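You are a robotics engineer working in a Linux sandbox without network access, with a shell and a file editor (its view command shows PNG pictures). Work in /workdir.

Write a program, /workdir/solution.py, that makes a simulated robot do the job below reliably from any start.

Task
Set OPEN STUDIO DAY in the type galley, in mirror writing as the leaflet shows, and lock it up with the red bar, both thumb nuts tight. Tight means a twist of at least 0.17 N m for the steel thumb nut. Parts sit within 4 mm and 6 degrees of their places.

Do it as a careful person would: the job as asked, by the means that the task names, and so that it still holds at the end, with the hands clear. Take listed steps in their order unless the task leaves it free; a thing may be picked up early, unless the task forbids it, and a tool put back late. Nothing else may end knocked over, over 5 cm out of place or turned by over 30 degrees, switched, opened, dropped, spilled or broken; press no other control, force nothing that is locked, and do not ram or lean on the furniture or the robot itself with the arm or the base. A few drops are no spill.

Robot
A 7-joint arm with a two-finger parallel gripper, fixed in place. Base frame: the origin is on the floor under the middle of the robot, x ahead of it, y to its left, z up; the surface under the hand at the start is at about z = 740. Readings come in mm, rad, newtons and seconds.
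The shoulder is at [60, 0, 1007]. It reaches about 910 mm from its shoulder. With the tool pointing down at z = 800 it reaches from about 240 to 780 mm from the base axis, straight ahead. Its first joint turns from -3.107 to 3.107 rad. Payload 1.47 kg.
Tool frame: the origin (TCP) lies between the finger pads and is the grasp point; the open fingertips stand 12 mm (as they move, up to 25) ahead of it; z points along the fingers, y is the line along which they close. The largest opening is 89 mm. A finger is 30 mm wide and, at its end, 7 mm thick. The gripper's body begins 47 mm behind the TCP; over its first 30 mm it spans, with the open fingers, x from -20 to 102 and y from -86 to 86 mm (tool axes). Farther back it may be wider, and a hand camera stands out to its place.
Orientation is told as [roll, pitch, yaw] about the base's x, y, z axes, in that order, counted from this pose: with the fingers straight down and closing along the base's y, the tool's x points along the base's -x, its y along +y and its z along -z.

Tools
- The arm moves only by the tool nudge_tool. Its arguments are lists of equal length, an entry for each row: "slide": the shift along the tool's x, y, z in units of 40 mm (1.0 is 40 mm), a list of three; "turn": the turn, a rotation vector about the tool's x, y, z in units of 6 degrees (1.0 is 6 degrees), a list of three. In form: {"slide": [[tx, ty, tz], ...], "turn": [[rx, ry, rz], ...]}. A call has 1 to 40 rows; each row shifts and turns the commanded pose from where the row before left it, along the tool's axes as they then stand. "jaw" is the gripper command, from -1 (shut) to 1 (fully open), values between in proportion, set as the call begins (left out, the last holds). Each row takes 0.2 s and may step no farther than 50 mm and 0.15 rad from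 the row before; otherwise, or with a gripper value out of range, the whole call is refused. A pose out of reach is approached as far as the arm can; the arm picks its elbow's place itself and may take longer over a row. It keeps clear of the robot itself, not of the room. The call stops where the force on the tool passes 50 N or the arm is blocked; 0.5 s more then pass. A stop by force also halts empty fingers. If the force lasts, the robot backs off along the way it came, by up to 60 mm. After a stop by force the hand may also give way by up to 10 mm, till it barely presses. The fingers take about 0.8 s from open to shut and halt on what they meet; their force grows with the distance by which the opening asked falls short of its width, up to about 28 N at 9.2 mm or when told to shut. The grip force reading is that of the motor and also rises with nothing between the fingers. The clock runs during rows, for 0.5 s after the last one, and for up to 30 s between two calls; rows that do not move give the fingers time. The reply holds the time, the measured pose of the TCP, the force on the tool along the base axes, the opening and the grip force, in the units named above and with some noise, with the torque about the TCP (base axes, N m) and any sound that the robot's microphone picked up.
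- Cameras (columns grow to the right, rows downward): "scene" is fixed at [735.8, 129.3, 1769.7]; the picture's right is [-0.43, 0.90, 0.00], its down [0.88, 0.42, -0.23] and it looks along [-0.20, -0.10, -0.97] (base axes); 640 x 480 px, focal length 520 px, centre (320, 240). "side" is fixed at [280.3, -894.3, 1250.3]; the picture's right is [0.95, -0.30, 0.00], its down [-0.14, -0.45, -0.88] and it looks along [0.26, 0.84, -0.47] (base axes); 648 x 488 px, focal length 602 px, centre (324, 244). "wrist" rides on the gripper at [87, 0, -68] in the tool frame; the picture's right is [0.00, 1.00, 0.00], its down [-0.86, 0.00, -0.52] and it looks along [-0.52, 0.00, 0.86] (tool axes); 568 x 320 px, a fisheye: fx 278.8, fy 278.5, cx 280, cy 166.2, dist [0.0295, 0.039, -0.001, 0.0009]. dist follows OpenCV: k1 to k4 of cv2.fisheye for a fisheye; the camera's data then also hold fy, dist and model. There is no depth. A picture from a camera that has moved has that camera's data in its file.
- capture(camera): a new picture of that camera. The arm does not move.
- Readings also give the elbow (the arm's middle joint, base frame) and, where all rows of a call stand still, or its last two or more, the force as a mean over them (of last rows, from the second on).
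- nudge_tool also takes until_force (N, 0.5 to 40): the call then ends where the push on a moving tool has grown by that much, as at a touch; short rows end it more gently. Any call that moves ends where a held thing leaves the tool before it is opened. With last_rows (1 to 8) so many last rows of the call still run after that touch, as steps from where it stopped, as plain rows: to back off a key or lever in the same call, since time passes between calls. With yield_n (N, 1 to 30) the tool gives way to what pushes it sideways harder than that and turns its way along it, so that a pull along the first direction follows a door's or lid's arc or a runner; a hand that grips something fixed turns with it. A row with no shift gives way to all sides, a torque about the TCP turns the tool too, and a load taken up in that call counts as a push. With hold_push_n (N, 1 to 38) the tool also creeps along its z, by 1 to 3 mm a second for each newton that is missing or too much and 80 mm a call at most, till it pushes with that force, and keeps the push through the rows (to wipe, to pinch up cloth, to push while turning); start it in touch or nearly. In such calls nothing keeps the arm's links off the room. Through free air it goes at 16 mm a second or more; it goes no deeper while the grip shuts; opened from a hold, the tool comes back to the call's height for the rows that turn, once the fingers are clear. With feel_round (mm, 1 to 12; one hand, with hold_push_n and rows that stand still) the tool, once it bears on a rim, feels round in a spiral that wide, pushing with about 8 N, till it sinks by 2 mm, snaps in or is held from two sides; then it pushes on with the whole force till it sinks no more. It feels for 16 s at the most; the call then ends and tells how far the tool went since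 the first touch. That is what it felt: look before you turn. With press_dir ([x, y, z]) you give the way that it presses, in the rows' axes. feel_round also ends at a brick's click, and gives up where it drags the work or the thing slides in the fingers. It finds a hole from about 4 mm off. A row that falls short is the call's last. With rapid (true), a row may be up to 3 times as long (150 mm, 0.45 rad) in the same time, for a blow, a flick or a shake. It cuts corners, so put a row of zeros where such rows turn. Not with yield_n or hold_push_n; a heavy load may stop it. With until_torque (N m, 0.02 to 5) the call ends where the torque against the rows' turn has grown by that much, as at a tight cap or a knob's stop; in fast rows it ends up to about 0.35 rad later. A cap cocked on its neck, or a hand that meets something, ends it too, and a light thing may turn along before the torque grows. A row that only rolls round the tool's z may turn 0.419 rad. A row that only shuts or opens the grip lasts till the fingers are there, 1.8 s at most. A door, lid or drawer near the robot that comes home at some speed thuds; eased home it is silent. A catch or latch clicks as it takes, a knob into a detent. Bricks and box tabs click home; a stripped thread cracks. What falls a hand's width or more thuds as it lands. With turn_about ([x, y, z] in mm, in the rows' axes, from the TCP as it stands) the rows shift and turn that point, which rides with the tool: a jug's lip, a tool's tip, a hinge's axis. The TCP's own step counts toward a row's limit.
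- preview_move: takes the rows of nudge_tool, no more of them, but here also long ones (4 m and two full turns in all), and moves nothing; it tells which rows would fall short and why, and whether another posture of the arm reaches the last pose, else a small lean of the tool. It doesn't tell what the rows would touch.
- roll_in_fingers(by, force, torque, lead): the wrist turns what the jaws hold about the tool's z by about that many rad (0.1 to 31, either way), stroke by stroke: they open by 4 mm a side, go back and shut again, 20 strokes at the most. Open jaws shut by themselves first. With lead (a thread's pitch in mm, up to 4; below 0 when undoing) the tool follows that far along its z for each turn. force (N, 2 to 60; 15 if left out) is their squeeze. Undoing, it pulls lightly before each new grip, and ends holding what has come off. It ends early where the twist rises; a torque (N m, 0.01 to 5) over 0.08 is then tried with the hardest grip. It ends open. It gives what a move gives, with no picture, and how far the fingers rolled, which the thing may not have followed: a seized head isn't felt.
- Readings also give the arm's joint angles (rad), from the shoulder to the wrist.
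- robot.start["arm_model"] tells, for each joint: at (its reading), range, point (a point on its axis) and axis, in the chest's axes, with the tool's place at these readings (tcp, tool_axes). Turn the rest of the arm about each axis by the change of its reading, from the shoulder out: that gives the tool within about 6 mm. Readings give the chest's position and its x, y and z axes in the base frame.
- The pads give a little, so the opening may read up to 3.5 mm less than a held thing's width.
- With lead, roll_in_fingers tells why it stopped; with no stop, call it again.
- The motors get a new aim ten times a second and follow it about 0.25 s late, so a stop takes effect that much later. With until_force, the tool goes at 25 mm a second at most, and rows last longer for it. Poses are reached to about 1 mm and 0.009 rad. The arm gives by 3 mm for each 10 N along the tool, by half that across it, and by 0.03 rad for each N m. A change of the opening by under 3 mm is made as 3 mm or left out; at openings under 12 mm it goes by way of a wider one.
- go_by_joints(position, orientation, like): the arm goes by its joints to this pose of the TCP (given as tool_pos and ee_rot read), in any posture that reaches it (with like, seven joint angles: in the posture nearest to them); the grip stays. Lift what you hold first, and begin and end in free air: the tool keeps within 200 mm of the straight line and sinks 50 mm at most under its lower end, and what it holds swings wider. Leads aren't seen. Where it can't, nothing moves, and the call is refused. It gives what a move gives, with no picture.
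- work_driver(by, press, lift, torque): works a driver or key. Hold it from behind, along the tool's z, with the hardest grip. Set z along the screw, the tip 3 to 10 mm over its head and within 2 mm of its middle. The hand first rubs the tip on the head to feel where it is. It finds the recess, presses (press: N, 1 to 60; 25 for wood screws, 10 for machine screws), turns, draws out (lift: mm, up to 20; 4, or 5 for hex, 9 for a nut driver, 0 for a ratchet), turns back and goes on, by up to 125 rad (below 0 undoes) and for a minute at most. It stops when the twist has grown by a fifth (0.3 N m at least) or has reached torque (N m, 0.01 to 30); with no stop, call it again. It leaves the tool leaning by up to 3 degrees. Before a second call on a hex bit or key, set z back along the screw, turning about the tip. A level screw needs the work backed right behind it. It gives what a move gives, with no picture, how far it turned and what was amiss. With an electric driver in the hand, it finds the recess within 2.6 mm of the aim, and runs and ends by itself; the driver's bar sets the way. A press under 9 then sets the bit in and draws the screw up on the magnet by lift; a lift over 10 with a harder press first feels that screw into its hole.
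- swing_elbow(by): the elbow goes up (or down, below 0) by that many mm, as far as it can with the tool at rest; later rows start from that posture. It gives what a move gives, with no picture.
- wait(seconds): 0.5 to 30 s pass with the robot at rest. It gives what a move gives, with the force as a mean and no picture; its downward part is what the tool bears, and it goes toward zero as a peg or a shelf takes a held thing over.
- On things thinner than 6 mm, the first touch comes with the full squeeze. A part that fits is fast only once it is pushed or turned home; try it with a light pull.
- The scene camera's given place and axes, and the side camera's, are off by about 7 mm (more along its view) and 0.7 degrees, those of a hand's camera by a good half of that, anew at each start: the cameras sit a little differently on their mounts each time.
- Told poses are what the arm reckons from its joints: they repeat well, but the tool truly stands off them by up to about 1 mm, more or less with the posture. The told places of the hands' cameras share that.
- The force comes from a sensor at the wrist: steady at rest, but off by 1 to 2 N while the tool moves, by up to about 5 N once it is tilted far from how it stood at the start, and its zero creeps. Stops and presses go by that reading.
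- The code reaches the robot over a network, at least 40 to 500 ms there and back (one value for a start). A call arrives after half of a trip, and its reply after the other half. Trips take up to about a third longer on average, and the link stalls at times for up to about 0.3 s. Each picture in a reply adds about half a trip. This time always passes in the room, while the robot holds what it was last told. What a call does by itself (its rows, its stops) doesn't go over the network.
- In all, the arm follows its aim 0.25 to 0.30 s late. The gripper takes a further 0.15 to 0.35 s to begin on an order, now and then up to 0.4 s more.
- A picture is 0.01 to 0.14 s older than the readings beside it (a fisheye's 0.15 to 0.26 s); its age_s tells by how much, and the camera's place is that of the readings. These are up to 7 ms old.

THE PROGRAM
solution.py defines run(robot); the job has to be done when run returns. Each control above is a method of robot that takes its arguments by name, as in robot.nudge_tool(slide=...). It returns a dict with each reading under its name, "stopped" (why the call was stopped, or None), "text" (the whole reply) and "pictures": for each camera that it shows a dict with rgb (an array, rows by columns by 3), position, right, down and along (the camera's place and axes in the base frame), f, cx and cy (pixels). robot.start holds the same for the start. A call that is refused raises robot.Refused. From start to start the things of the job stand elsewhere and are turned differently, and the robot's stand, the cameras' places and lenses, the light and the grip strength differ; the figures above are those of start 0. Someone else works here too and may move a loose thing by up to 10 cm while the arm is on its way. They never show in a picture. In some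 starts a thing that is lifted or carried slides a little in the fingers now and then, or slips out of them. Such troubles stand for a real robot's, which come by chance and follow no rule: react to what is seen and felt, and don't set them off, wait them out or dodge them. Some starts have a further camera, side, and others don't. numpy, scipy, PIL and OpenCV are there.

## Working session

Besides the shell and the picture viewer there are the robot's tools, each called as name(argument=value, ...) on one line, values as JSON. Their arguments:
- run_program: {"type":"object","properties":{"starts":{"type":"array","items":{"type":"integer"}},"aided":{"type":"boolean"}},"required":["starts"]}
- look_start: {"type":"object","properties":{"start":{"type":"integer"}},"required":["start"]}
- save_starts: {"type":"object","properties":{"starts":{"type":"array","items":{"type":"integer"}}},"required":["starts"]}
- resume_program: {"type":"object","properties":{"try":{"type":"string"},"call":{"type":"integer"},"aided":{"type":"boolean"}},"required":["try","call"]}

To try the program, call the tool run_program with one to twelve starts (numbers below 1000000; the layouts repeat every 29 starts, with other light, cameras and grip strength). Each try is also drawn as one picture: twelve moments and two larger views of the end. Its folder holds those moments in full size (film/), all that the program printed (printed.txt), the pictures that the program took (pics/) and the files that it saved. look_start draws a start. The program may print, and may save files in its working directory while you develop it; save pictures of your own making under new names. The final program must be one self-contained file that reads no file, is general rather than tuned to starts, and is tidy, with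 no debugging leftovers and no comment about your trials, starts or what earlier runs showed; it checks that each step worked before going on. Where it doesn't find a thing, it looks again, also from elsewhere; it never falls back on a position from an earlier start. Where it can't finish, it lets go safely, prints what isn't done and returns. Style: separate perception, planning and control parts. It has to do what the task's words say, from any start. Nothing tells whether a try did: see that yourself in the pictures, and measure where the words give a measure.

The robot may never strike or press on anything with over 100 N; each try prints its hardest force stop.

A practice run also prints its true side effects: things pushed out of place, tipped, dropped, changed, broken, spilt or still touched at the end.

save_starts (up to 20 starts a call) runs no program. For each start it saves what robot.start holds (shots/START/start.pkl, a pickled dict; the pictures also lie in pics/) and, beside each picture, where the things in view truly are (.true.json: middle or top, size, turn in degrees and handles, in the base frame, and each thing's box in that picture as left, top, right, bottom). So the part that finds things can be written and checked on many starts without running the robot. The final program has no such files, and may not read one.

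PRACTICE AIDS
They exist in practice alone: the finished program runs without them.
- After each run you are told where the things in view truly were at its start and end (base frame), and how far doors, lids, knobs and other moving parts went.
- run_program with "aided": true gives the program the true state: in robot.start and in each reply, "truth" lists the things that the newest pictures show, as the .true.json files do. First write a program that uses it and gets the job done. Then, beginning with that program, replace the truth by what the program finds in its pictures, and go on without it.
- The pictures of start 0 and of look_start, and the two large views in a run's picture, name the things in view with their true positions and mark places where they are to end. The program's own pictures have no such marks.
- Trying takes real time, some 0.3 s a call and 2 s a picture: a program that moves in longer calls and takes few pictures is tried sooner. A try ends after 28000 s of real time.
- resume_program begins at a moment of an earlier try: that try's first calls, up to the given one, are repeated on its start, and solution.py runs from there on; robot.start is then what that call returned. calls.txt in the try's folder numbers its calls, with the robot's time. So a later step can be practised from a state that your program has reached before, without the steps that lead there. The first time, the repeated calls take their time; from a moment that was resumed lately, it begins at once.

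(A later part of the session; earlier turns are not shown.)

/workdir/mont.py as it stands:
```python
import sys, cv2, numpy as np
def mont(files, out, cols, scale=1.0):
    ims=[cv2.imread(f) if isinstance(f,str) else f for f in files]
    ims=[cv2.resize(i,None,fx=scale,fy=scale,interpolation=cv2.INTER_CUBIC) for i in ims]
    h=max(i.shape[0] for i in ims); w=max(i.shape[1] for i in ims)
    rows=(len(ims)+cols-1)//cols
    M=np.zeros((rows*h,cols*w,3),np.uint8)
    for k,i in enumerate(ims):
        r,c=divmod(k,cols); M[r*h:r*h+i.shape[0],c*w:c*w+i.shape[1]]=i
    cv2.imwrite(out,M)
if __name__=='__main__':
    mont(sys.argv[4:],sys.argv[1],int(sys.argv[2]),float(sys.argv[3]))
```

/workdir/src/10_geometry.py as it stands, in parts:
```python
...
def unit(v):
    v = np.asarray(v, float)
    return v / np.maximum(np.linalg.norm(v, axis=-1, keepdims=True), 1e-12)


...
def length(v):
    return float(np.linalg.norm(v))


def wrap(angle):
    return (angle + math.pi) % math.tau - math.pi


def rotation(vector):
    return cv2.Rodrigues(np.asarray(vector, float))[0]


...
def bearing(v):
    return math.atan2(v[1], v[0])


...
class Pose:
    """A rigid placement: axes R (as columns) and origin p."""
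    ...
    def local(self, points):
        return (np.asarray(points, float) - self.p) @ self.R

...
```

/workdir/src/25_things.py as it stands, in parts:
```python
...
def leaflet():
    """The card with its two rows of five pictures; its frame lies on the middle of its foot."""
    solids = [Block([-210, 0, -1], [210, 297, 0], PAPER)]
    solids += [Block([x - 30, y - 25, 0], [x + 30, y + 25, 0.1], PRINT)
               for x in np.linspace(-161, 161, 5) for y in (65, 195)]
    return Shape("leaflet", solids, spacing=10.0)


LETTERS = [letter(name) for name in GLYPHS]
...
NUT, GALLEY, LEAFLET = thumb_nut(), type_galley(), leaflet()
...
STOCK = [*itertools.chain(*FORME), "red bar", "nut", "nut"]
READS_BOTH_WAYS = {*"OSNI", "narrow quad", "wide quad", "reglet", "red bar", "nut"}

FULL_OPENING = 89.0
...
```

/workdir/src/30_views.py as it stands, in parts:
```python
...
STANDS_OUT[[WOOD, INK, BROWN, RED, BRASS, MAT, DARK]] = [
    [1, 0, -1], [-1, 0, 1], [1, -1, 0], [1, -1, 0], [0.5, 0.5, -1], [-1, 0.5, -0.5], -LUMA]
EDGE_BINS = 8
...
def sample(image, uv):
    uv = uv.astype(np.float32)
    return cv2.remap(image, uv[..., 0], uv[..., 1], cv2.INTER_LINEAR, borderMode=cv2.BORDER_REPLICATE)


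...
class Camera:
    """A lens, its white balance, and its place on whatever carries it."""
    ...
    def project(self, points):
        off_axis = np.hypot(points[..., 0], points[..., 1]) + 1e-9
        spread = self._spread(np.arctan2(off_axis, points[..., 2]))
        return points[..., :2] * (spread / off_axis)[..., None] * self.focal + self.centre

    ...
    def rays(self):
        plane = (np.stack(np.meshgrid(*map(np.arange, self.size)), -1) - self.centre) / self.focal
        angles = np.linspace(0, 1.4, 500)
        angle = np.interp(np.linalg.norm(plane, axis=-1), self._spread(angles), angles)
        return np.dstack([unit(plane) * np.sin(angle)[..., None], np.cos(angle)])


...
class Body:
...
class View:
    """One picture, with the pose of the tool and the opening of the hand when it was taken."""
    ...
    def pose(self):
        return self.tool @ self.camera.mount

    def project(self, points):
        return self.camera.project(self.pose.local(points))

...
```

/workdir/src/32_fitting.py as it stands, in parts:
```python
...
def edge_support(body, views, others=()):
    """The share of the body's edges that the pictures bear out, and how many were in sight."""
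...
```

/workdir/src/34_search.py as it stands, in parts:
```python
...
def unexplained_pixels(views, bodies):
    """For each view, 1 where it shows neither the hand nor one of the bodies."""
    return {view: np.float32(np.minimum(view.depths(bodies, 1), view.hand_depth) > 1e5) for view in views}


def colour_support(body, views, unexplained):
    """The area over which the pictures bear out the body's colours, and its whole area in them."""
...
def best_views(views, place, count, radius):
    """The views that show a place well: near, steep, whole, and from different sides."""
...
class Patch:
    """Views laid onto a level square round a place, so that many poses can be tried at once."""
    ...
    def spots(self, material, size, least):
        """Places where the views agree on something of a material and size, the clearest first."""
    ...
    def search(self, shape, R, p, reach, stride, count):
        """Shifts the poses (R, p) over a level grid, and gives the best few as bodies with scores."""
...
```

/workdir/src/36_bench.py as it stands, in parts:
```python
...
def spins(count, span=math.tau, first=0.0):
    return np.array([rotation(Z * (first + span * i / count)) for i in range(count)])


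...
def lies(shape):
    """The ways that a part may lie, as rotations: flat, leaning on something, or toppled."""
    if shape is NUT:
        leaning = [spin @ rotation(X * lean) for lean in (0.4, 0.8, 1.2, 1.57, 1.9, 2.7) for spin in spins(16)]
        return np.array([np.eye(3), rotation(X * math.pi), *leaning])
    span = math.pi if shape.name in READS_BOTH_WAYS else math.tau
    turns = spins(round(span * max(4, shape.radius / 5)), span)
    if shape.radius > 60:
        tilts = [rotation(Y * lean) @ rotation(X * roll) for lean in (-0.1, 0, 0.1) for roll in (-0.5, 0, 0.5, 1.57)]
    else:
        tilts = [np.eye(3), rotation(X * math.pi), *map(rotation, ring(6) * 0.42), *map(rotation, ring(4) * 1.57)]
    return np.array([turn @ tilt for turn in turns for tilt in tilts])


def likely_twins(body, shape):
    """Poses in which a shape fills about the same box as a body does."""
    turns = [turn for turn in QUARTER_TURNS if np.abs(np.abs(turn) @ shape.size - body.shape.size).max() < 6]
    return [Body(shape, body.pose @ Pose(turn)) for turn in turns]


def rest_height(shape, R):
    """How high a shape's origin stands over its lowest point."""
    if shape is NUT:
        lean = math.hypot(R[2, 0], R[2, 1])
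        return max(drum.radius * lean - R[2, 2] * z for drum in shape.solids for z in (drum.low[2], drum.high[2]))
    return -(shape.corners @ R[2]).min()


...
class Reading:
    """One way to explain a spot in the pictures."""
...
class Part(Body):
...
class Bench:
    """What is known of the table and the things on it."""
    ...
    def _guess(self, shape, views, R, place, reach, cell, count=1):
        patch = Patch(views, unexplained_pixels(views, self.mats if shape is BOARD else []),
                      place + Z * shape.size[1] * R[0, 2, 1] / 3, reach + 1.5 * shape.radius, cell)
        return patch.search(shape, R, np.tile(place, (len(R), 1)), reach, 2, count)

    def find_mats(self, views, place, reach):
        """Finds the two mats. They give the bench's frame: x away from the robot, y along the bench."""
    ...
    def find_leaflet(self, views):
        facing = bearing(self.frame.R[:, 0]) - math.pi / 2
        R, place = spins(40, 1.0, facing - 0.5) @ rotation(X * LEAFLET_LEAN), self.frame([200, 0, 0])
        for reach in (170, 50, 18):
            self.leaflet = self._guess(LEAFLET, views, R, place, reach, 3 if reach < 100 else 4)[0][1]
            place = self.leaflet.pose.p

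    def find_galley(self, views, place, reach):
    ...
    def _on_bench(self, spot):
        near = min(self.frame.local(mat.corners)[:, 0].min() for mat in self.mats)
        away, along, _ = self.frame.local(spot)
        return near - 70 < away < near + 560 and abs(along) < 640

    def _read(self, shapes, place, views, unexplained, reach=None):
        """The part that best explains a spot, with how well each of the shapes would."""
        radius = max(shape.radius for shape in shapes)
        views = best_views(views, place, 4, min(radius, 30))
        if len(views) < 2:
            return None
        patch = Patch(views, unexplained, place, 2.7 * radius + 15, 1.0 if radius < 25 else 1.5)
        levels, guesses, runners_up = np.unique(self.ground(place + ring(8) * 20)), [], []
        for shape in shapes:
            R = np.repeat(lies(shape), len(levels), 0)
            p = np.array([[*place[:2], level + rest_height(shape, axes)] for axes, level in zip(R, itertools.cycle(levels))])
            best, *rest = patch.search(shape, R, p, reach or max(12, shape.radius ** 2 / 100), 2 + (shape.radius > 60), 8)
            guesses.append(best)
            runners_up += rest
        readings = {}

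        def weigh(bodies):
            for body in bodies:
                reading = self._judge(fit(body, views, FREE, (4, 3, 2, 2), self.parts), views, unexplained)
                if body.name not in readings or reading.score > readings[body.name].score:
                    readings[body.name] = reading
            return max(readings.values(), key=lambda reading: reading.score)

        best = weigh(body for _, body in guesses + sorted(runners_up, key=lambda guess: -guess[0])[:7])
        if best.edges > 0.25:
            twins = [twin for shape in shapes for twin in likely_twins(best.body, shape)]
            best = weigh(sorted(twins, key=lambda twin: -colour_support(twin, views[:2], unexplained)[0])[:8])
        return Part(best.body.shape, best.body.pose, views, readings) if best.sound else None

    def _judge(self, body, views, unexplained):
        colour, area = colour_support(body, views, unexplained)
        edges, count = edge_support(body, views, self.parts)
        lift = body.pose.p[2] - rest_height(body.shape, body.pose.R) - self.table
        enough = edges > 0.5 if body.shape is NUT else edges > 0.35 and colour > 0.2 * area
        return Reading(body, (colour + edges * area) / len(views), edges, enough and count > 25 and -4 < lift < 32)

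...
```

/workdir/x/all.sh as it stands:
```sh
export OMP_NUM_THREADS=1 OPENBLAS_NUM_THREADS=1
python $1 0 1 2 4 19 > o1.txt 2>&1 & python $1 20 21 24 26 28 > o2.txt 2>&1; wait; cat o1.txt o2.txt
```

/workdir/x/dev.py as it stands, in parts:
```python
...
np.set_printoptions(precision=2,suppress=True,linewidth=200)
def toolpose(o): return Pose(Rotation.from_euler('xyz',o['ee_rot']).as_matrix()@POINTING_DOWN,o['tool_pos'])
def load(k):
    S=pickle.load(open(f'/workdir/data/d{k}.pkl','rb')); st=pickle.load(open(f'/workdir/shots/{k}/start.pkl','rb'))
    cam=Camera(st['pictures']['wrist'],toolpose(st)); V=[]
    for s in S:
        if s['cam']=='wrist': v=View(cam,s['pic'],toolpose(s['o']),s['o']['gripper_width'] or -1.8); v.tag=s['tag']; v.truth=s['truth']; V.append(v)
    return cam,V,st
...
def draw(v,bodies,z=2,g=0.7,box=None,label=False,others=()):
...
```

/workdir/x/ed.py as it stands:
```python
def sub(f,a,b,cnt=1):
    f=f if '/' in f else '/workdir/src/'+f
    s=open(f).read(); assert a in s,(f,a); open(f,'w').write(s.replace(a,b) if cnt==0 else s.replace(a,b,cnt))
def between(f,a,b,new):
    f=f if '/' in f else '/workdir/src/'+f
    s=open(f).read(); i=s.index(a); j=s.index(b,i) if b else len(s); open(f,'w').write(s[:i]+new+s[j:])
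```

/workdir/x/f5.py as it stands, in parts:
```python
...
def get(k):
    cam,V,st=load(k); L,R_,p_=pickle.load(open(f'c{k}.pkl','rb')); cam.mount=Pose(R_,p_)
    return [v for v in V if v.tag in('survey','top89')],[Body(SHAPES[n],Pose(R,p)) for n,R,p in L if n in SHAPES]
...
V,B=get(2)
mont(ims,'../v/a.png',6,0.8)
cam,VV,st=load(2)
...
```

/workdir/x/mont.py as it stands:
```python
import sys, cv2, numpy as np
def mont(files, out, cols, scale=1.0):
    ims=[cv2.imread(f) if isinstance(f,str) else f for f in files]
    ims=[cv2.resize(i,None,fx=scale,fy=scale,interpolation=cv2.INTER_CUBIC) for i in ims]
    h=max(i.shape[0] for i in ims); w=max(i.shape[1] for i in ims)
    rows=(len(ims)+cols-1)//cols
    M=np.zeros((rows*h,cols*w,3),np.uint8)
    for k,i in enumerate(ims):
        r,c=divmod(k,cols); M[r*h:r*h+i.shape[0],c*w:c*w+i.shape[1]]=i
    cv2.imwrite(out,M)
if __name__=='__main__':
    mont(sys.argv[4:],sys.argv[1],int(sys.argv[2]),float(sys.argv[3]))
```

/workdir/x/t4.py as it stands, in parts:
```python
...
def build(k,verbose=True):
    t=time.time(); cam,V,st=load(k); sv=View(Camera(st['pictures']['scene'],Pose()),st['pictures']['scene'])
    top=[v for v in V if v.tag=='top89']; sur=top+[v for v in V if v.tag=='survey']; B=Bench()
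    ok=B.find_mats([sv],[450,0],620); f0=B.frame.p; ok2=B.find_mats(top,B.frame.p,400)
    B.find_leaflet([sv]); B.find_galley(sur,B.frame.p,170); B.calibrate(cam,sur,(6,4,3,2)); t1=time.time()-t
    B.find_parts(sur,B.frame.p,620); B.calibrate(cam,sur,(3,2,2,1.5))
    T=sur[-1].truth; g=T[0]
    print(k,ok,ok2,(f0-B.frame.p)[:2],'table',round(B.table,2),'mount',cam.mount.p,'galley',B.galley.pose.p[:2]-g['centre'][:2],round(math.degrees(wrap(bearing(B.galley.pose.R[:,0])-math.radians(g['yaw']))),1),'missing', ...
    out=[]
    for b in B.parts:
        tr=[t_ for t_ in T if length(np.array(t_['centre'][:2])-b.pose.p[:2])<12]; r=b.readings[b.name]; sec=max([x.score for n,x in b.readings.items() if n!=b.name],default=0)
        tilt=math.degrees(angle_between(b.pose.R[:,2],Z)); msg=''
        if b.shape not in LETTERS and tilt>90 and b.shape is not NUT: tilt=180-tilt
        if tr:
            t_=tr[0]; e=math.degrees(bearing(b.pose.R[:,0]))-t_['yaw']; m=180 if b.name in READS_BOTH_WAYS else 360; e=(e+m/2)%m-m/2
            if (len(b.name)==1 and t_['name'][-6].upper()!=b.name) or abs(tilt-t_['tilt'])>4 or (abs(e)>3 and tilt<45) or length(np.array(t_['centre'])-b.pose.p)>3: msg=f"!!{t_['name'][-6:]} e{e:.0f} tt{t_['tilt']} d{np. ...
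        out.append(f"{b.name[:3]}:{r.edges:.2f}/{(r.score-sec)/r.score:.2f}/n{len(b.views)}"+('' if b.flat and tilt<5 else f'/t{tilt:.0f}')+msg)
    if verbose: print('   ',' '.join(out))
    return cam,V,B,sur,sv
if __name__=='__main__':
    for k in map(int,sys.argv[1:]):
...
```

View /workdir/v/a.png

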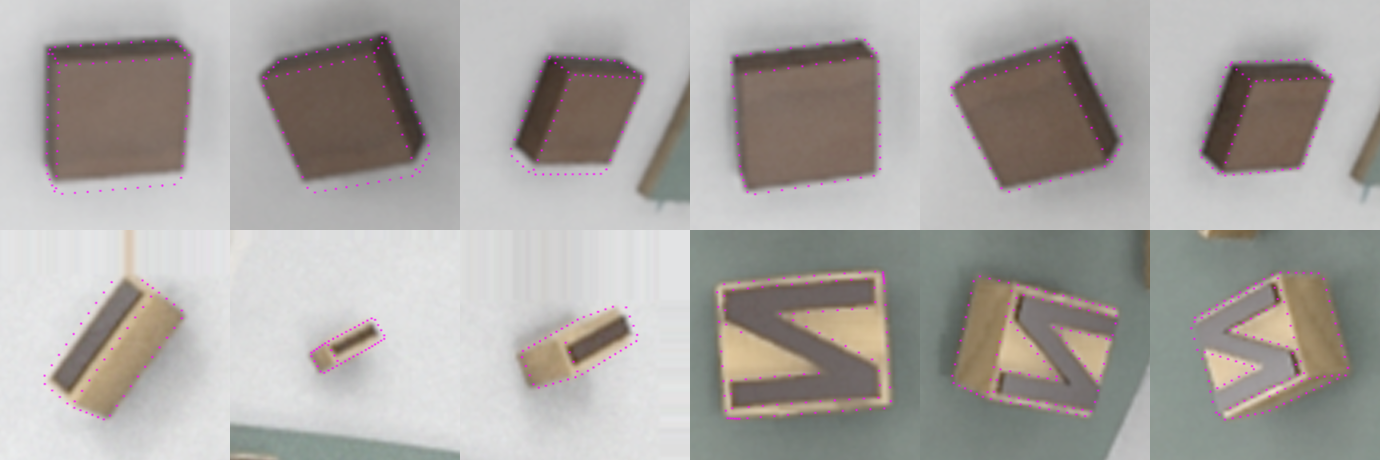

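View /workdir/v/b.png

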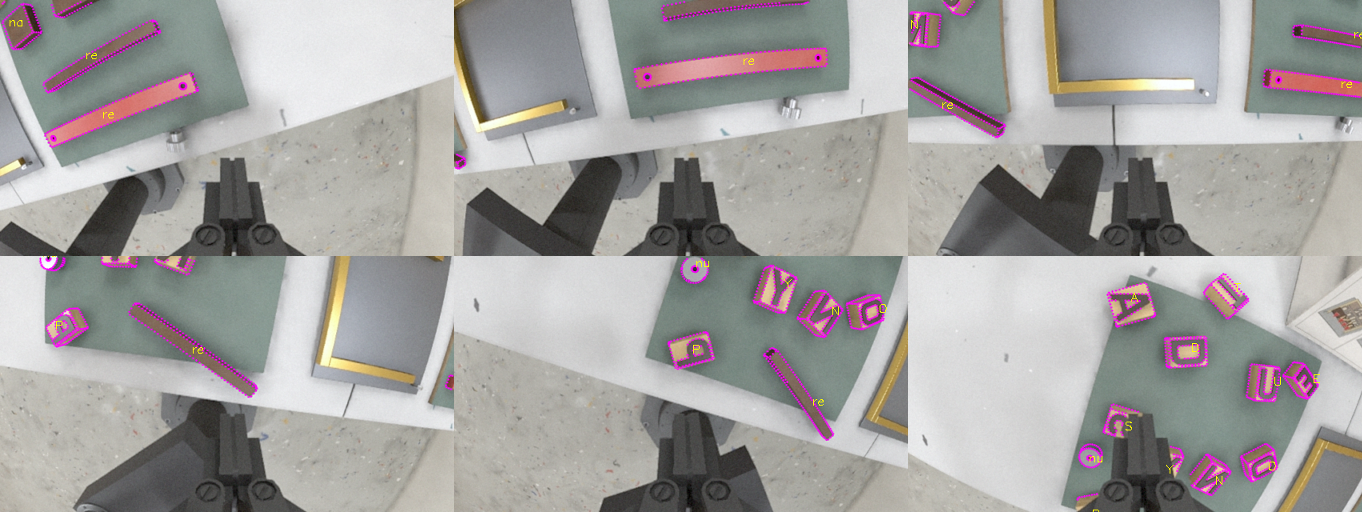

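```bash
cd /workdir/x && cat > f6.py <<'E'
from dev import *
def bench(k):
    cam,V,st=load(k); L,R_,p_=pickle.load(open(f'c{k}.pkl','rb')); cam.mount=Pose(R_,p_)
    B=Bench(); sur=[v for v in V if v.tag in('survey','top89')]
    B.parts=[Part(SHAPES[n],Pose(R,p),sur) for n,R,p in L if n in SHAPES]
    B.galley=[Body(GALLEY,Pose(R,p)) for n,R,p in L if n=='galley'][0]; B.mats=[Body(BOARD,Pose(R,p)) for n,R,p in L if n=='mat']; B.leaflet=Body(LEAFLET,Pose(*L[-1][1:]))
    a,b=(m.pose.p for m in B.mats); mid,away=np.r_[(a+b)[:2]/2,740],np.cross(a-b,Z); B.frame=Pose(rotation(Z*bearing(away*np.sign(away@mid))),mid); B.table=B.galley.pose.p[2]-5
    return cam,V,sur,B
if __name__=='__main__':
    cam,V,sur,B=bench(2)
    I=[p for p in B.parts if p.name=='I'][0]; B.parts.remove(I); un=unexplained_pixels(sur,B.things); vs=best_views(sur,I.pose.p,4,27)
    for t in likely_twins(I,I.shape):
        c0=colour_support(t,vs,un); fit(t,vs,FREE,(4,3,2,2),B.parts); print(t.pose.R[2],c0,colour_support(t,vs,un),edge_support(t,vs))
    B.parts.append(I); un=unexplained_pixels(sur,B.things)
    patch=Patch(sur,un,np.r_[B.frame.p[:2],757],620,2.5); ims=[]
    for s in patch.spots(STEEL,2,0.1)[:12]:
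        print(B.frame.local(s),B._on_bench(s),end=' ')
        p=B._read([NUT],s,sur,un); print(p and (p.pose.p,p.pose.R[:,2],p.readings['nut'].edges))
    v=sur[2]; ray=v.pose.R@v.camera.rays[int(108/.8),int((791-454)/.8)]; s=v.pose.p+ray*(753-v.pose.p[2])/ray[2]; print('true',s,B.frame.local(s))
    vs=best_views(sur,s,4,20); patch=Patch(vs,un,s,70,1.); R=lies(NUT); p=np.array([[*s[:2],B.table+rest_height(NUT,a)] for a in R])
    for sc,b in patch.search(NUT,R,p,12,2,5):
        fit(b,vs,FREE,(4,3,2,2)); print(sc,b.pose.p,b.pose.R[:,2],edge_support(b,vs))
        if len(ims)<8: ims+=[draw(v,[b],z=5,box=(s,26),g=1.2) for v in vs]
    mont(ims,'../v/a.png',4,1)
E
python f6.py
```

```text
[ 0.   -0.02  1.  ] (np.float64(706.5626982784305), np.float64(3006.8371891214265)) (np.float64(855.8679776570123), np.float64(2997.1089847020457)) (np.float64(0.6903917438365176), np.float64(202.5))
[-0.    0.01  1.  ] (np.float64(706.5626982784305), np.float64(3006.8371891214265)) (np.float64(854.2279785203314), np.float64(3000.215334431953)) (np.float64(0.6901840829703197), np.float64(202.5))
[-0.02 -0.02 -1.  ] (np.float64(595.2571593525892), np.float64(3033.89863917809)) (np.float64(701.4397256743624), np.float64(3026.7076237485553)) (np.float64(0.758227935663304), np.float64(131.5))
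[ 0.02  0.02 -1.  ] (np.float64(595.2571593525892), np.float64(3033.89863917809)) (np.float64(701.4397256743708), np.float64(3026.7076237485917)) (np.float64(0.7582279356633047), np.float64(131.5))
[-164.54 -330.5    17.  ] True None
[160.87  19.38  17.  ] True None
[-197.98   21.3    17.  ] True None
[157.5  394.15  17.  ] True None
[-187.57 -448.93   17.  ] True None
[-254.58  -42.32   17.  ] False None
[176.83 134.28  17.  ] True None
[-266.87  146.84   17.  ] False None
[175.   -30.13  17.  ] True None
[-282.79  120.33   17.  ] False None
[ 176.73 -109.68   17.  ] True None
[ 173.16 -190.99   17.  ] True None
true [ 625.67 -114.19  753.  ] [-170.71 -332.91   13.  ]
1602.9574 [ 621.64 -125.5   754.61] [-0.7  -0.71  0.08] (np.float64(0.3516001188101453), np.float64(313.0))
1531.1265 [ 624.11 -109.23  755.92] [ 0.84  0.48 -0.25] (np.float64(0.431297278796215), np.float64(250.0))
1515.1521 [ 623.85 -110.44  751.31] [-0.9  -0.45 -0.02] (np.float64(0.5031137696884321), np.float64(272.0))
1387.6191 [ 624.85 -108.91  752.29] [-0.81 -0.57 -0.14] (np.float64(0.3866542187876845), np.float64(362.0))
1361.513 [ 615.16 -124.14  753.59] [-0.65 -0.65  0.38] (np.float64(0.3657986807313649), np.float64(210.0))
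```

View /workdir/v/a.png

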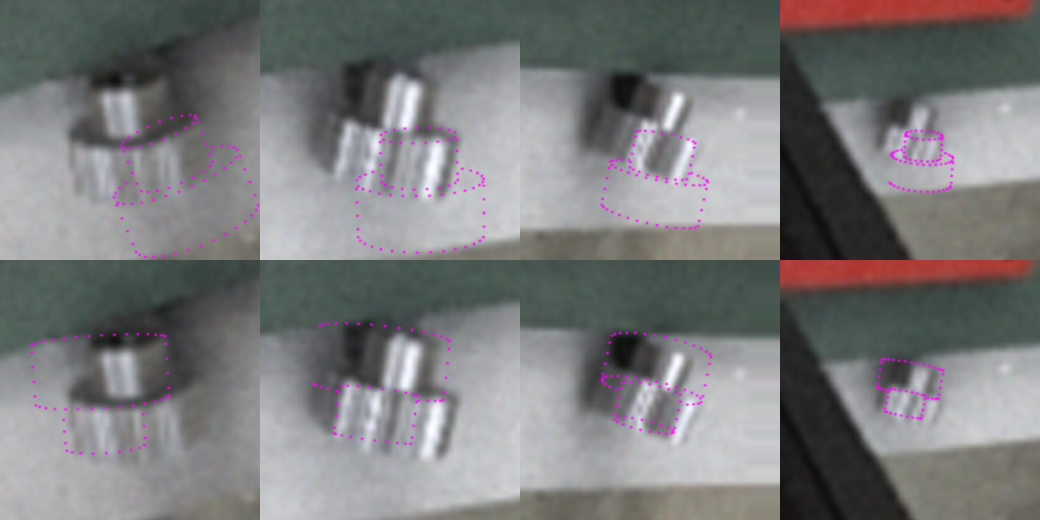

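```bash
cd /workdir/x && cat > f7.py <<'E'
from f6 import *
ims=[]
for n in 'NYA':
  acc=0;cnt=0
  for k in (21,24,26,28,4,2):
    cam,V,sur,B=bench(k); b=[p for p in B.parts if p.name==n][0]
    if b.pose.R[2,2]<0.99: continue
    v=best_views(sur,b.pose.p,1,30)[0]
    s=np.arange(-22,22.01,0.1); P=np.dstack([*np.meshgrid(s,-s),np.full((len(s),)*2,11.5)])
    im=sample(v.colour,v.project(b.pose(P))); acc=acc+im/im.mean(); cnt+=1
  im=np.clip(acc/cnt*120,0,255).astype('uint8')[:,:,::-1].copy()
  for l in SHAPES[n].solids[1].outlines: cv2.polylines(im,[np.int32(l*[10,-10]+220)],True,(255,0,255),1)
  ims.append(im)
mont(ims,'../v/a.png',3,1)
E
python f7.py
```

```text
(no output)
```

View /workdir/v/a.png

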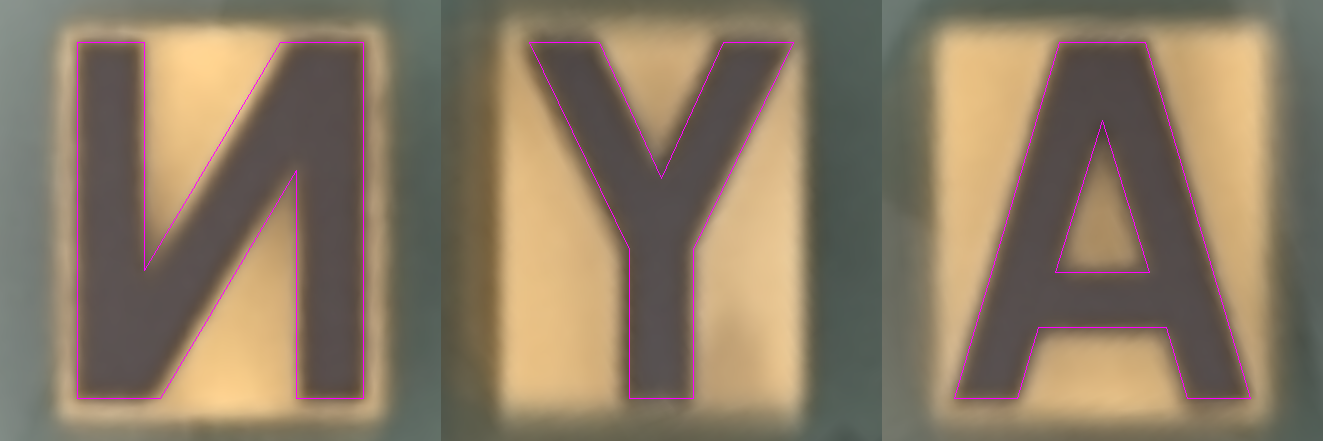

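```bash
cd /workdir/x && python - <<'E'
from ed import *
between('25_things.py','    "N": [[','    "S": [[','''    "N": [[(14.3, -17.8), (14.3, 17.8), (7, 17.8), (-7.8, -6.2), (-7.8, 17.8), (-14.3, 17.8),
           (-14.3, -17.8), (-7, -17.8), (7.8, 6.2), (7.8, -17.8)]],
''')
sub('25_things.py','''READS_BOTH_WAYS = {*"OSNI", "narrow quad", "wide quad", "reglet", "red bar", "nut"}
''','''

def symmetries(shape):
    """The half turns that leave a part looking the same, the null turn first."""
    turns = [np.eye(3), np.diag([-1.0, -1, 1]), np.diag([1.0, -1, -1]), np.diag([-1.0, 1, -1])]
    if shape in LETTERS:
        return turns[:2] if shape.name in "OSNI" else turns[:1]
    return turns[:2] if shape is NUT else turns

''')
sub('36_bench.py','span = math.pi if shape.name in READS_BOTH_WAYS else math.tau','span = math.pi if len(symmetries(shape)) > 1 else math.tau')
sub('36_bench.py','for lean in (0.4, 0.8, 1.2, 1.57, 1.9, 2.7) for spin in spins(16)]','for lean in (0.4, 0.8, 1.2, 1.57, 1.9, 2.7) for spin in spins(18)]')
between('36_bench.py','def likely_twins(','def rest_height(','''def twins(body, shape):
    """The distinct poses in which a shape fills about the same box as a body does."""
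    turns = []
    for turn in QUARTER_TURNS:
        alike = any(np.allclose(turn @ same, known) for same in symmetries(shape) for known in turns)
        if not alike and np.abs(np.abs(turn) @ shape.size - body.shape.size).max() < 6:
            turns.append(turn)
    return [Body(shape, body.pose @ Pose(turn)) for turn in turns]


''')
between('36_bench.py','''            best, *rest = patch.search''','''        readings = {}''','''            stride = 1 if shape is NUT else 2 + (shape.radius > 60)
            best, *rest = patch.search(shape, R, p, reach or max(12, shape.radius ** 2 / 100), stride, 16)
            guesses.append(best)
            runners_up += rest
''')
sub('36_bench.py','key=lambda guess: -guess[0])[:7])','key=lambda guess: -guess[0])[:15 if NUT in shapes else 7])')
sub('36_bench.py','''            twins = [twin for shape in shapes for twin in likely_twins(best.body, shape)]
            best = weigh(sorted(twins, key''','''            rivals = [twin for shape in shapes for twin in twins(best.body, shape)]
            best = weigh(sorted(rivals, key''')
sub('36_bench.py','''        return Reading(body, (colour + edges * area) / len(views), edges,''','''        outline_area = 8 * count * body.shape.spacing
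        return Reading(body, (colour + (edges - 0.3) * outline_area) / len(views), edges,''')
sub('36_bench.py','edges > 0.5 if body.shape is NUT','edges > 0.45 if body.shape is NUT')
sub('/workdir/x/t4.py',"b.name in READS_BOTH_WAYS","len(symmetries(b.shape))>1")
E
time bash all.sh t4.py
```

```text
0 True True [-15.3    3.77] table 739.98 mount [ 84.87  -2.08 -66.39] galley [-1.04 -0.04] -0.3 missing {} t 2 43
    red:0.87/1.00/n4 wid:0.79/0.46/n4 nar:0.49/0.75/n4!!g quad e90 tt0 d[2.76 0.01 0.27] reg:0.85/1.08/n4 reg:0.80/0.94/n4 Y:0.76/0.16/n4 T:0.67/0.19/n4/t27 U:0.75/0.19/n4 S:0.76/0.35/n4 A:0.77/0.49/n4 D:0.71/0.18/n4 O:0.75/0.22/n4 E:0.68/0.38/n4 P:0.70/0.43/n4 O:0.72/0.20/n4 D:0.73/0.19/n3 N:0.73/0.49/n4 I:0.74/0.99/n4 nut:0.76/1.00/n4 nut:0.76/1.00/n4
1 True True [-0.62 23.03] table 739.14 mount [ 85.22   3.41 -66.15] galley [0.89 0.25] -0.3 missing {} t 2 42
    red:0.91/1.00/n4 wid:0.75/0.32/n4 nar:0.87/0.85/n4 reg:0.75/0.99/n4 reg:0.80/1.07/n4 N:0.68/0.38/n4/t18 Y:0.79/0.38/n4 O:0.72/0.14/n4/t16 D:0.73/0.17/n3 U:0.71/0.20/n4/t32 A:0.78/0.39/n3 S:0.79/0.30/n3 P:0.78/0.52/n4 O:0.78/0.20/n4 I:0.73/0.96/n3 D:0.75/0.20/n4 E:0.79/0.40/n4 T:0.79/0.47/n4 nut:0.80/1.00/n4/t2 nut:0.82/1.00/n4
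2 True True [22.   -2.89] table 739.97 mount [ 83.77  -5.2  -66.28] galley [-0.33 -0.76] 0.3 missing {} t 2 44
    red:0.87/1.00/n4 wid:0.78/0.17/n4 nar:0.64/0.88/n4 reg:0.83/1.05/n4 reg:0.83/1.11/n4 A:0.74/0.33/n3 Y:0.78/0.34/n4 T:0.72/0.27/n4/t17 O:0.66/0.16/n4 U:0.72/0.23/n4 S:0.81/0.38/n3 O:0.72/0.13/n4 P:0.77/0.43/n4 N:0.70/0.44/n4 D:0.73/0.20/n3 D:0.62/0.07/n4 E:0.71/0.57/n4 I:0.68/0.80/n3 nut:0.52/1.00/n4/t87 nut:0.73/1.00/n4
4 True True [ -2.68 -16.05] table 740.71 mount [ 87.46  -1.88 -67.9 ] galley [-0.29  0.71] 0.0 missing {} t 2 45
    red:0.95/1.00/n4 wid:0.86/0.41/n4 nar:0.79/0.59/n4 reg:0.86/0.95/n4 reg:0.81/1.06/n4/t6 Y:0.77/0.26/n3/t21 P:0.72/0.32/n3/t25 S:0.79/0.37/n3 T:0.78/0.37/n4 O:0.73/0.11/n4 U:0.69/0.27/n4 E:0.80/0.37/n4 O:0.80/0.23/n4 A:0.83/0.47/n4 D:0.76/0.15/n4 D:0.76/0.19/n4 I:0.76/1.00/n3 N:0.79/0.48/n4 nut:0.71/1.00/n4/t90 nut:0.87/1.00/n4
19 True True [-12.24  -7.74] table 740.04 mount [ 89.66   0.63 -67.72] galley [-1.14 -0.17] -0.2 missing {} t 2 46
    red:0.93/1.00/n4 wid:0.86/0.36/n4 nar:0.52/0.65/n4 reg:0.66/1.02/n4/t90 reg:0.84/0.91/n4 U:0.65/0.14/n4/t23 A:0.81/0.32/n4 T:0.73/0.37/n4 S:0.81/0.37/n4 Y:0.82/0.40/n4 O:0.70/0.15/n4 O:0.79/0.26/n4 N:0.77/0.54/n4 E:0.74/0.50/n4 D:0.72/0.15/n3 D:0.72/0.17/n4 P:0.77/0.45/n4 I:0.64/0.91/n4 nut:0.81/1.00/n3 nut:0.85/1.00/n4
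20 True True [-17.05   0.25] table 740.53 mount [ 87.59  -1.39 -69.95] galley [-0.59  0.46] 0.3 missing {} t 2 48
    red:0.89/1.00/n4 wid:0.86/0.38/n4 nar:0.80/0.81/n4 reg:0.82/1.01/n4 reg:0.94/0.93/n4 I:0.76/0.34/n4/t90 T:0.76/0.38/n4 N:0.69/0.40/n4/t17 P:0.76/0.32/n4 Y:0.84/0.39/n4 S:0.75/0.32/n3 U:0.75/0.28/n4 D:0.72/0.17/n4 O:0.73/0.26/n4 A:0.79/0.42/n4 D:0.77/0.20/n3 O:0.82/0.23/n4 E:0.77/0.50/n4 nut:0.67/1.00/n4/t65 nut:0.79/1.00/n4
21 True True [-17.76  -5.02] table 740.43 mount [ 83.94   2.3  -66.8 ] galley [-0.21  0.36] 0.3 missing {} t 2 41
    red:0.83/1.00/n4 wid:0.86/0.36/n4 nar:0.85/0.45/n4 reg:0.86/0.97/n4/t9 reg:0.82/0.89/n4 D:0.77/-0.00/n4/t90 T:0.79/0.29/n4 Y:0.81/0.35/n4 O:0.76/0.13/n4 U:0.73/0.30/n4 A:0.77/0.40/n3 D:0.70/0.18/n3 O:0.74/0.18/n4 S:0.76/0.31/n3 N:0.77/0.52/n4 P:0.73/0.38/n3 E:0.75/0.40/n4 I:0.75/0.97/n3 nut:0.78/1.00/n3 nut:0.86/1.00/n4
24 True True [ 1.07 21.86] table 740.41 mount [ 86.21   1.79 -69.96] galley [-1.2  0.5] 0.1 missing {} t 2 45
    red:0.91/1.00/n4 wid:0.86/0.35/n4 nar:0.78/0.51/n4 reg:0.64/1.02/n4/t90 reg:0.77/0.81/n4 T:0.68/0.38/n4 S:0.72/0.33/n3 U:0.66/0.24/n4 A:0.62/0.29/n4 P:0.80/0.49/n4 D:0.64/0.12/n3 O:0.74/0.23/n4 O:0.66/0.16/n4 Y:0.76/0.38/n4 D:0.76/0.22/n4 N:0.65/0.45/n4 E:0.69/0.49/n4 I:0.65/0.81/n4 nut:0.62/1.00/n3/t90 nut:0.74/1.00/n3
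26 True True [ -3.87 -11.94] table 740.08 mount [ 85.7   -0.39 -64.31] galley [-1.52  0.66] 0.1 missing {} t 2 42
    red:0.89/1.00/n4 wid:0.85/0.37/n4 nar:0.84/0.88/n4 reg:0.77/1.06/n4/t1 reg:0.77/0.86/n4 E:0.82/0.06/n4/t90 T:0.81/0.39/n4 A:0.83/0.47/n4 Y:0.83/0.39/n4 U:0.74/0.22/n4 O:0.79/0.15/n4 O:0.78/0.17/n4/t22 P:0.80/0.47/n4 S:0.78/0.38/n4 D:0.80/0.18/n3 D:0.78/0.16/n4 N:0.73/0.53/n4 I:0.66/0.75/n3 nut:0.88/1.00/n4 nut:0.81/1.00/n4
28 True True [-5.61 11.04] table 740.59 mount [ 82.08  -2.92 -65.72] galley [-0.21 -0.07] -0.2 missing {} t 2 44
    red:0.89/1.00/n4 wid:0.90/0.38/n4 nar:0.81/0.50/n4 reg:0.88/0.89/n4 reg:0.87/0.82/n4 S:0.64/0.13/n3/t24 T:0.73/0.36/n4 P:0.78/0.46/n3 D:0.77/0.14/n3 Y:0.85/0.37/n4 O:0.75/0.21/n4/t17 O:0.74/0.14/n4 N:0.73/0.40/n4 U:0.78/0.21/n4 I:0.79/0.66/n4 A:0.78/0.46/n4 D:0.75/0.16/n4/t0 E:0.78/0.46/n4 nut:0.70/1.00/n4/t180 nut:0.84/1.00/n4
real	3m41.613s
user	7m18.494s
sys	0m1.137s
```

```bash
cd /workdir/x && cat > f8.py <<'E'
from f6 import *
for k in (0,19):
    cam,V,sur,B=bench(k)
    I=[p for p in B.parts if p.name=='narrow quad'][0]; B.parts.remove(I); un=unexplained_pixels(sur,B.things); vs=best_views(sur,I.pose.p,4,30)
    print([t for t in V[3].truth if 'quad' in t['name']])
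    for t in twins(I,I.shape):
        for r in ((4,3,2,2),(8,6,4,3,2)):
            fit(t,vs,FREE,r,B.parts); j=B._judge(t,vs,un); print(t.pose.p,t.pose.R[:,0],j.score,j.edges,colour_support(t,vs,un))
E
python f8.py
```

```text
[{'name': 'narrow spacing quad', 'centre': [463.0, -169.0, 748.0], 'size': [42.0, 40.0, 16.0], 'yaw': -86.0, 'tilt': 0, 'foot_top_z': [740.0, 756.0]}]
[ 460.17 -168.94  748.06] [ 1.    0.06 -0.06] 1536.7821802016517 0.4971361300728078 (np.float64(4677.281734983751), np.float64(8169.291333434972))
[ 464.98 -168.61  747.52] [ 0.99  0.07 -0.08] 1505.5154243062857 0.49138210839811153 (np.float64(4595.116697008823), np.float64(8156.582838397286))
[ 461.39 -168.73  746.56] [-0.08  1.   -0.03] 1406.0939225875761 0.412345983996484 (np.float64(4792.116640904351), np.float64(8114.716244518797))
[ 463.73 -169.    747.37] [-0.11  0.99 -0.05] 1407.8779162166127 0.42626387420091294 (np.float64(4746.654434466453), np.float64(8048.233554070683))
[{'name': 'narrow spacing quad', 'centre': [355.0, -115.0, 748.0], 'size': [42.0, 40.0, 16.0], 'yaw': 97.0, 'tilt': 0, 'foot_top_z': [740.0, 756.0]}]
[ 354.9  -114.9   747.11] [-0.14  0.99 -0.02] 1693.9791931261436 0.5183580847836807 (np.float64(5196.7511033489955), np.float64(8056.957500904896))
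[ 355.12 -115.    747.32] [-0.15  0.99 -0.02] 1682.357223225898 0.513906722968518 (np.float64(5182.45547239527), np.float64(8053.340212043866))
[ 353.77 -115.26  747.64] [-0.99 -0.13 -0.01] 1653.7709790444276 0.5041328007152485 (np.float64(5138.795501405033), np.float64(8106.92227092396))
[ 355.85 -114.96  747.82] [-0.99 -0.14 -0.05] 1486.738103229568 0.42376558436959333 (np.float64(5051.879706757372), np.float64(8127.518071282083))
```

```bash
cd /workdir/x && python - <<'E'
from ed import *
sub('30_views.py','[1, 0, -1], [-1, 0, 1], [1, -1, 0], [1, -1, 0]','[1, 0, -1], [-1, 0, 1], [0.72, -1, 0], [0.8, -1, 0]')
E
python f8.py
```

```text
[{'name': 'narrow spacing quad', 'centre': [463.0, -169.0, 748.0], 'size': [42.0, 40.0, 16.0], 'yaw': -86.0, 'tilt': 0, 'foot_top_z': [740.0, 756.0]}]
[ 461.73 -168.92  747.48] [1.   0.06 0.03] 1704.7031641860444 0.576762262272209 (np.float64(4693.278482493613), np.float64(8147.547314663675))
[ 463.44 -168.53  747.15] [ 1.    0.08 -0.03] 1493.0353542712483 0.47963776154460785 (np.float64(4632.7622670083965), np.float64(8163.326895966705))
[ 462.81 -168.69  747.56] [-0.07  1.   -0.  ] 2058.381103136805 0.7601665992530648 (np.float64(4699.444930283681), np.float64(8115.42924399593))
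[ 462.83 -168.7   747.57] [-0.07  1.   -0.01] 2058.00831437839 0.7596535011502094 (np.float64(4701.894368679952), np.float64(8111.890994296128))
[{'name': 'narrow spacing quad', 'centre': [355.0, -115.0, 748.0], 'size': [42.0, 40.0, 16.0], 'yaw': 97.0, 'tilt': 0, 'foot_top_z': [740.0, 756.0]}]
[ 355.13 -114.83  747.73] [-0.13  0.99 -0.  ] 2209.8290938558202 0.8145404028579634 (np.float64(5118.16018195449), np.float64(8093.812170027232))
[ 355.14 -114.83  747.74] [-0.13  0.99 -0.  ] 2209.6783888619493 0.8143385331137778 (np.float64(5119.017283968957), np.float64(8092.126891180067))
[ 354.17 -115.1   747.64] [-0.99 -0.12 -0.02] 1808.8266789660895 0.5921355465597448 (np.float64(5080.514924439681), np.float64(8150.592553593969))
[ 355.07 -114.85  747.51] [-0.99 -0.15 -0.  ] 1607.2845946827579 0.48847468204318795 (np.float64(5066.089478194696), np.float64(8137.57679669895))
```

```bash
cd /workdir/x && cat > g1.py <<'E'
from dev import *
import json
out={}
ims=[]
for k in range(29):
    st=pickle.load(open(f'/workdir/shots/{k}/start.pkl','rb')); pic=st['pictures']['scene']
    sv=View(Camera(pic,Pose()),pic); B=Bench(); ok=B.find_mats([sv],[450,0],620); B.find_leaflet([sv])
    T=json.load(open(glob.glob(f'/workdir/shots/{k}/pics/*scene*.true.json')[0])); T=T if isinstance(T,list) else T.get('things',T)
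    g=[t for t in T if 'galley' in t['name']][0]; G=Pose(rotation(Z*math.radians(g['yaw'])),g['centre'][:2]+[745])
    okg=B.find_galley([sv],B.frame.p,170)
    Gs=B.galley.pose if okg else G
    studs=Gs([[95,-74,0],[-95,-74,0]]); L=B.leaflet.pose; n=unit(L.R[:,2]*[1,1,0])
    far=max(length((c-[60,0,0])[:2]) for c in G([[95,-74,0],[-95,-74,0],[65,63,0],[-60,63,0]]))
    print(k,ok,okg,(Gs.p-G.p)[:2],round(math.degrees(wrap(bearing(Gs.R[:,0])-bearing(G.R[:,0])))),'yaw',g['yaw'],'G',G.p[:2],'far',round(far),'stud-leaflet',((studs-L.p)@n).round(),'leaf',B.frame.local(L.p)[:2].round(),'gal',B.frame.local(Gs.p)[:2].round())
    out[k]=dict(mats=[(m.pose.R,m.pose.p) for m in B.mats],leaf=(L.R,L.p),frame=(B.frame.R,B.frame.p),gs=(Gs.R,Gs.p),g=(G.R,G.p),T=T)
    if k in(2,5,9,11,16,17): ims.append(draw(sv,B.mats+[B.leaflet],z=1))
pickle.dump(out,open('g1.pkl','wb')); mont(ims,'../v/a.png',3,0.7)
E
python g1.py
```

```text
0 True True [-10.99   1.66] 0 yaw -87.0 G [624. -93.] far 649 stud-leaflet [239. 239.] leaf [214.  16.] gal [50. -4.]
1 True True [ 2.65 20.44] 0 yaw 2.0 G [ 484. -160.] far 570 stud-leaflet [150. 340.] leaf [202. -16.] gal [-44. -27.]
2 True False [0. 0.] 0 yaw 46.0 G [488. 209.] far 592 stud-leaflet [144. 334.] leaf [183.  17.] gal [-57.   8.]
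3 True True [-0.82 13.07] -1 yaw -6.0 G [ 519. -102.] far 576 stud-leaflet [128. 317.] leaf [206.   0.] gal [-10. -14.]
4 True True [ -0.58 -12.04] 0 yaw -90.0 G [564.  10.] far 571 stud-leaflet [224. 224.] leaf [184.  98.] gal [34.  2.]Traceback (most recent call last):
  File "/workdir/x/g1.py", line 7, in <module>
    sv=View(Camera(pic,Pose()),pic); B=Bench(); ok=B.find_mats([sv],[450,0],620); B.find_leaflet([sv])
                                                                                  ~~~~~~~~~~~~~~^^^^^^
  File "/workdir/src/36_bench.py", line 114, in find_leaflet
    facing = bearing(self.frame.R[:, 0]) - math.pi / 2
                     ^^^^^^^^^^^^
AttributeError: 'NoneType' object has no attribute 'R'
```

View /workdir/v/a.png

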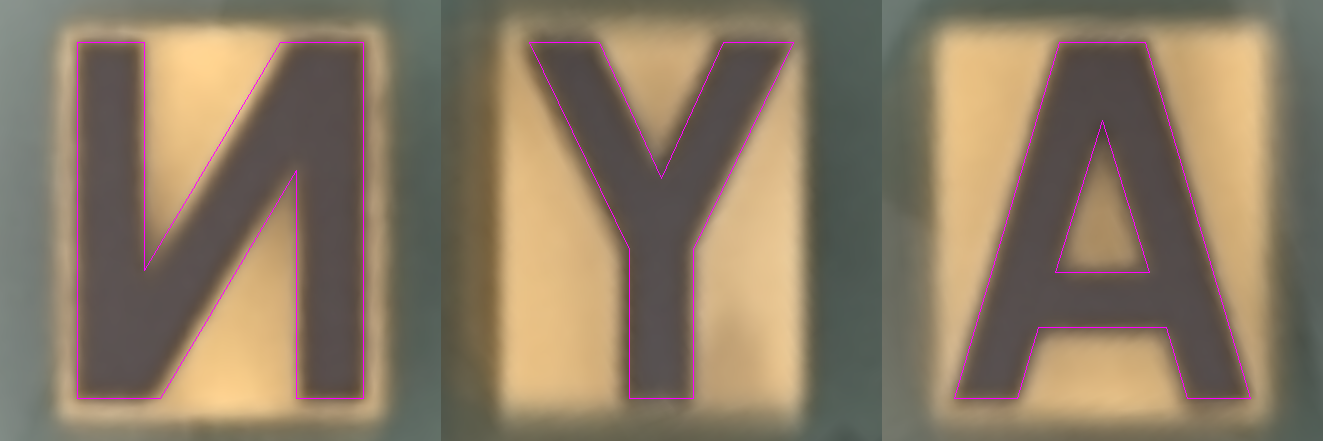

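```bash
cd /workdir/x && cat > g2.py <<'E'
from dev import *
ims=[]
for k in range(32):
    st=pickle.load(open(f'/workdir/shots/{k}/start.pkl','rb')); pic=st['pictures']['scene']
    sv=View(Camera(pic,Pose()),pic); B=Bench(); sc=[]
    for _ in range(2):
        s,m=B._guess(BOARD,[sv],spins(18,math.pi),np.array([450,0,744.5]),620,8)[0]; sc.append(round(s/280/304,2)); B.mats.append(fit(m,[sv],SLIDING,(16,10,6,4,3)))
    a,b=(m.pose.p for m in B.mats); print(k,sc,round(length(a-b)),((a+b)/2)[:2].round(),np.round(st['tool_pos']),list(st['pictures']))
    if min(sc)<0.25 or abs(length(a-b)-545)>40: im=draw(sv,B.mats,z=1); cv2.putText(im,str(k),(5,30),0,1,(0,0,255),2); ims.append(im)
mont(ims[:8],'../v/a.png',4,0.55)
E
python g2.py
```

```text
0 [np.float32(0.31), np.float32(0.24)] 568 [563. -89.] [ 460.  -16. 1072.] ['scene', 'wrist', 'side']
1 [np.float32(0.34), np.float32(0.3)] 584 [ 529. -112.] [ 409.  -14. 1089.] ['scene', 'wrist', 'side']
2 [np.float32(0.23), np.float32(0.18)] 581 [534. 244.] [ 470.  254. 1004.] ['scene', 'wrist', 'side']
3 [np.float32(0.31), np.float32(0.23)] 563 [528. -75.] [ 332. -310. 1076.] ['scene', 'wrist', 'side']
4 [np.float32(0.32), np.float32(0.28)] 575 [529.  -4.] [ 396.  198. 1086.] ['scene', 'wrist', 'side']
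5 [np.float32(0.22), np.float32(0.1)] 574 [609.  79.] [ 458.  -69. 1035.] ['scene', 'wrist', 'side']
6 [np.float32(0.22), np.float32(0.18)] 622 [586. -89.] [ 451. -105.  994.] ['scene', 'wrist', 'side']
7 [np.float32(0.37), np.float32(0.29)] 569 [580. -48.] [ 408.  344. 1032.] ['scene', 'wrist', 'side']
8 [np.float32(0.32), np.float32(0.21)] 574 [ 588. -132.] [ 394.   33. 1060.] ['scene', 'wrist', 'side']
9 [np.float32(0.31), np.float32(0.2)] 566 [370. 393.] [ 167.  357. 1035.] ['scene', 'wrist', 'side']
10 [np.float32(0.34), np.float32(0.26)] 564 [579. -91.] [ 432. -220. 1075.] ['scene', 'wrist', 'side']
11 [np.float32(0.36), np.float32(0.2)] 570 [641. -43.] [ 389.  -47. 1084.] ['scene', 'wrist', 'side']
12 [np.float32(0.28), np.float32(0.07)] 572 [528. -37.] [ 368. -339. 1016.] ['scene', 'wrist', 'side']
13 [np.float32(0.33), np.float32(0.3)] 561 [ 485. -132.] [459. -62. 980.] ['scene', 'wrist', 'side']
14 [np.float32(0.36), np.float32(0.17)] 568 [465. -38.] [470. 201. 979.] ['scene', 'wrist', 'side']
15 [np.float32(0.19), np.float32(0.14)] 560 [594.  10.] [ 425.   98. 1067.] ['scene', 'wrist', 'side']
16 [np.float32(0.29), np.float32(0.19)] 565 [574. -98.] [ 403.  289. 1084.] ['scene', 'wrist', 'side']
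17 [np.float32(0.4), np.float32(0.33)] 570 [ 478. -143.] [ 366.  141. 1026.] ['scene', 'wrist', 'side']
18 [np.float32(0.32), np.float32(0.31)] 571 [590. -86.] [ 415.  248. 1032.] ['scene', 'wrist', 'side']
19 [np.float32(0.42), np.float32(0.33)] 568 [476. -49.] [ 330. -334.  994.] ['scene', 'wrist', 'side']
20 [np.float32(0.41), np.float32(0.29)] 572 [517. -37.] [ 322.  285. 1019.] ['scene', 'wrist', 'side']
21 [np.float32(0.3), np.float32(0.27)] 588 [575.  11.] [453.  95. 986.] ['scene', 'wrist', 'side']
22 [np.float32(0.43), np.float32(0.28)] 566 [517.   7.] [516.  10. 996.] ['scene', 'wrist', 'side']
23 [np.float32(0.32), np.float32(0.27)] 574 [569. -46.] [ 369. -369.  978.] ['scene', 'wrist', 'side']
24 [np.float32(0.21), np.float32(0.15)] 565 [534. -19.] [ 480. -167.  982.] ['scene', 'wrist', 'side']
25 [np.float32(0.39), np.float32(0.31)] 575 [500. -46.] [ 410.   26. 1068.] ['scene', 'wrist', 'side']
26 [np.float32(0.28), np.float32(0.22)] 578 [481.  -2.] [ 460. -271. 1030.] ['scene', 'wrist', 'side']
27 [np.float32(0.33), np.float32(0.13)] 571 [469.  67.] [ 472. -250. 1021.] ['scene', 'wrist', 'side']
28 [np.float32(0.38), np.float32(0.28)] 577 [481. -86.] [ 438. -150. 1029.] ['scene', 'wrist', 'side']
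29 [np.float32(0.41), np.float32(0.33)] 573 [563. -79.] [ 464.  265. 1005.] ['scene', 'wrist', 'side']
30 [np.float32(0.29), np.float32(0.23)] 588 [ 514. -129.] [ 449. -113.  994.] ['scene', 'wrist', 'side']
31 [np.float32(0.21), np.float32(0.14)] 567 [505. 243.] [ 472.  -14. 1074.] ['scene', 'wrist', 'side']
```

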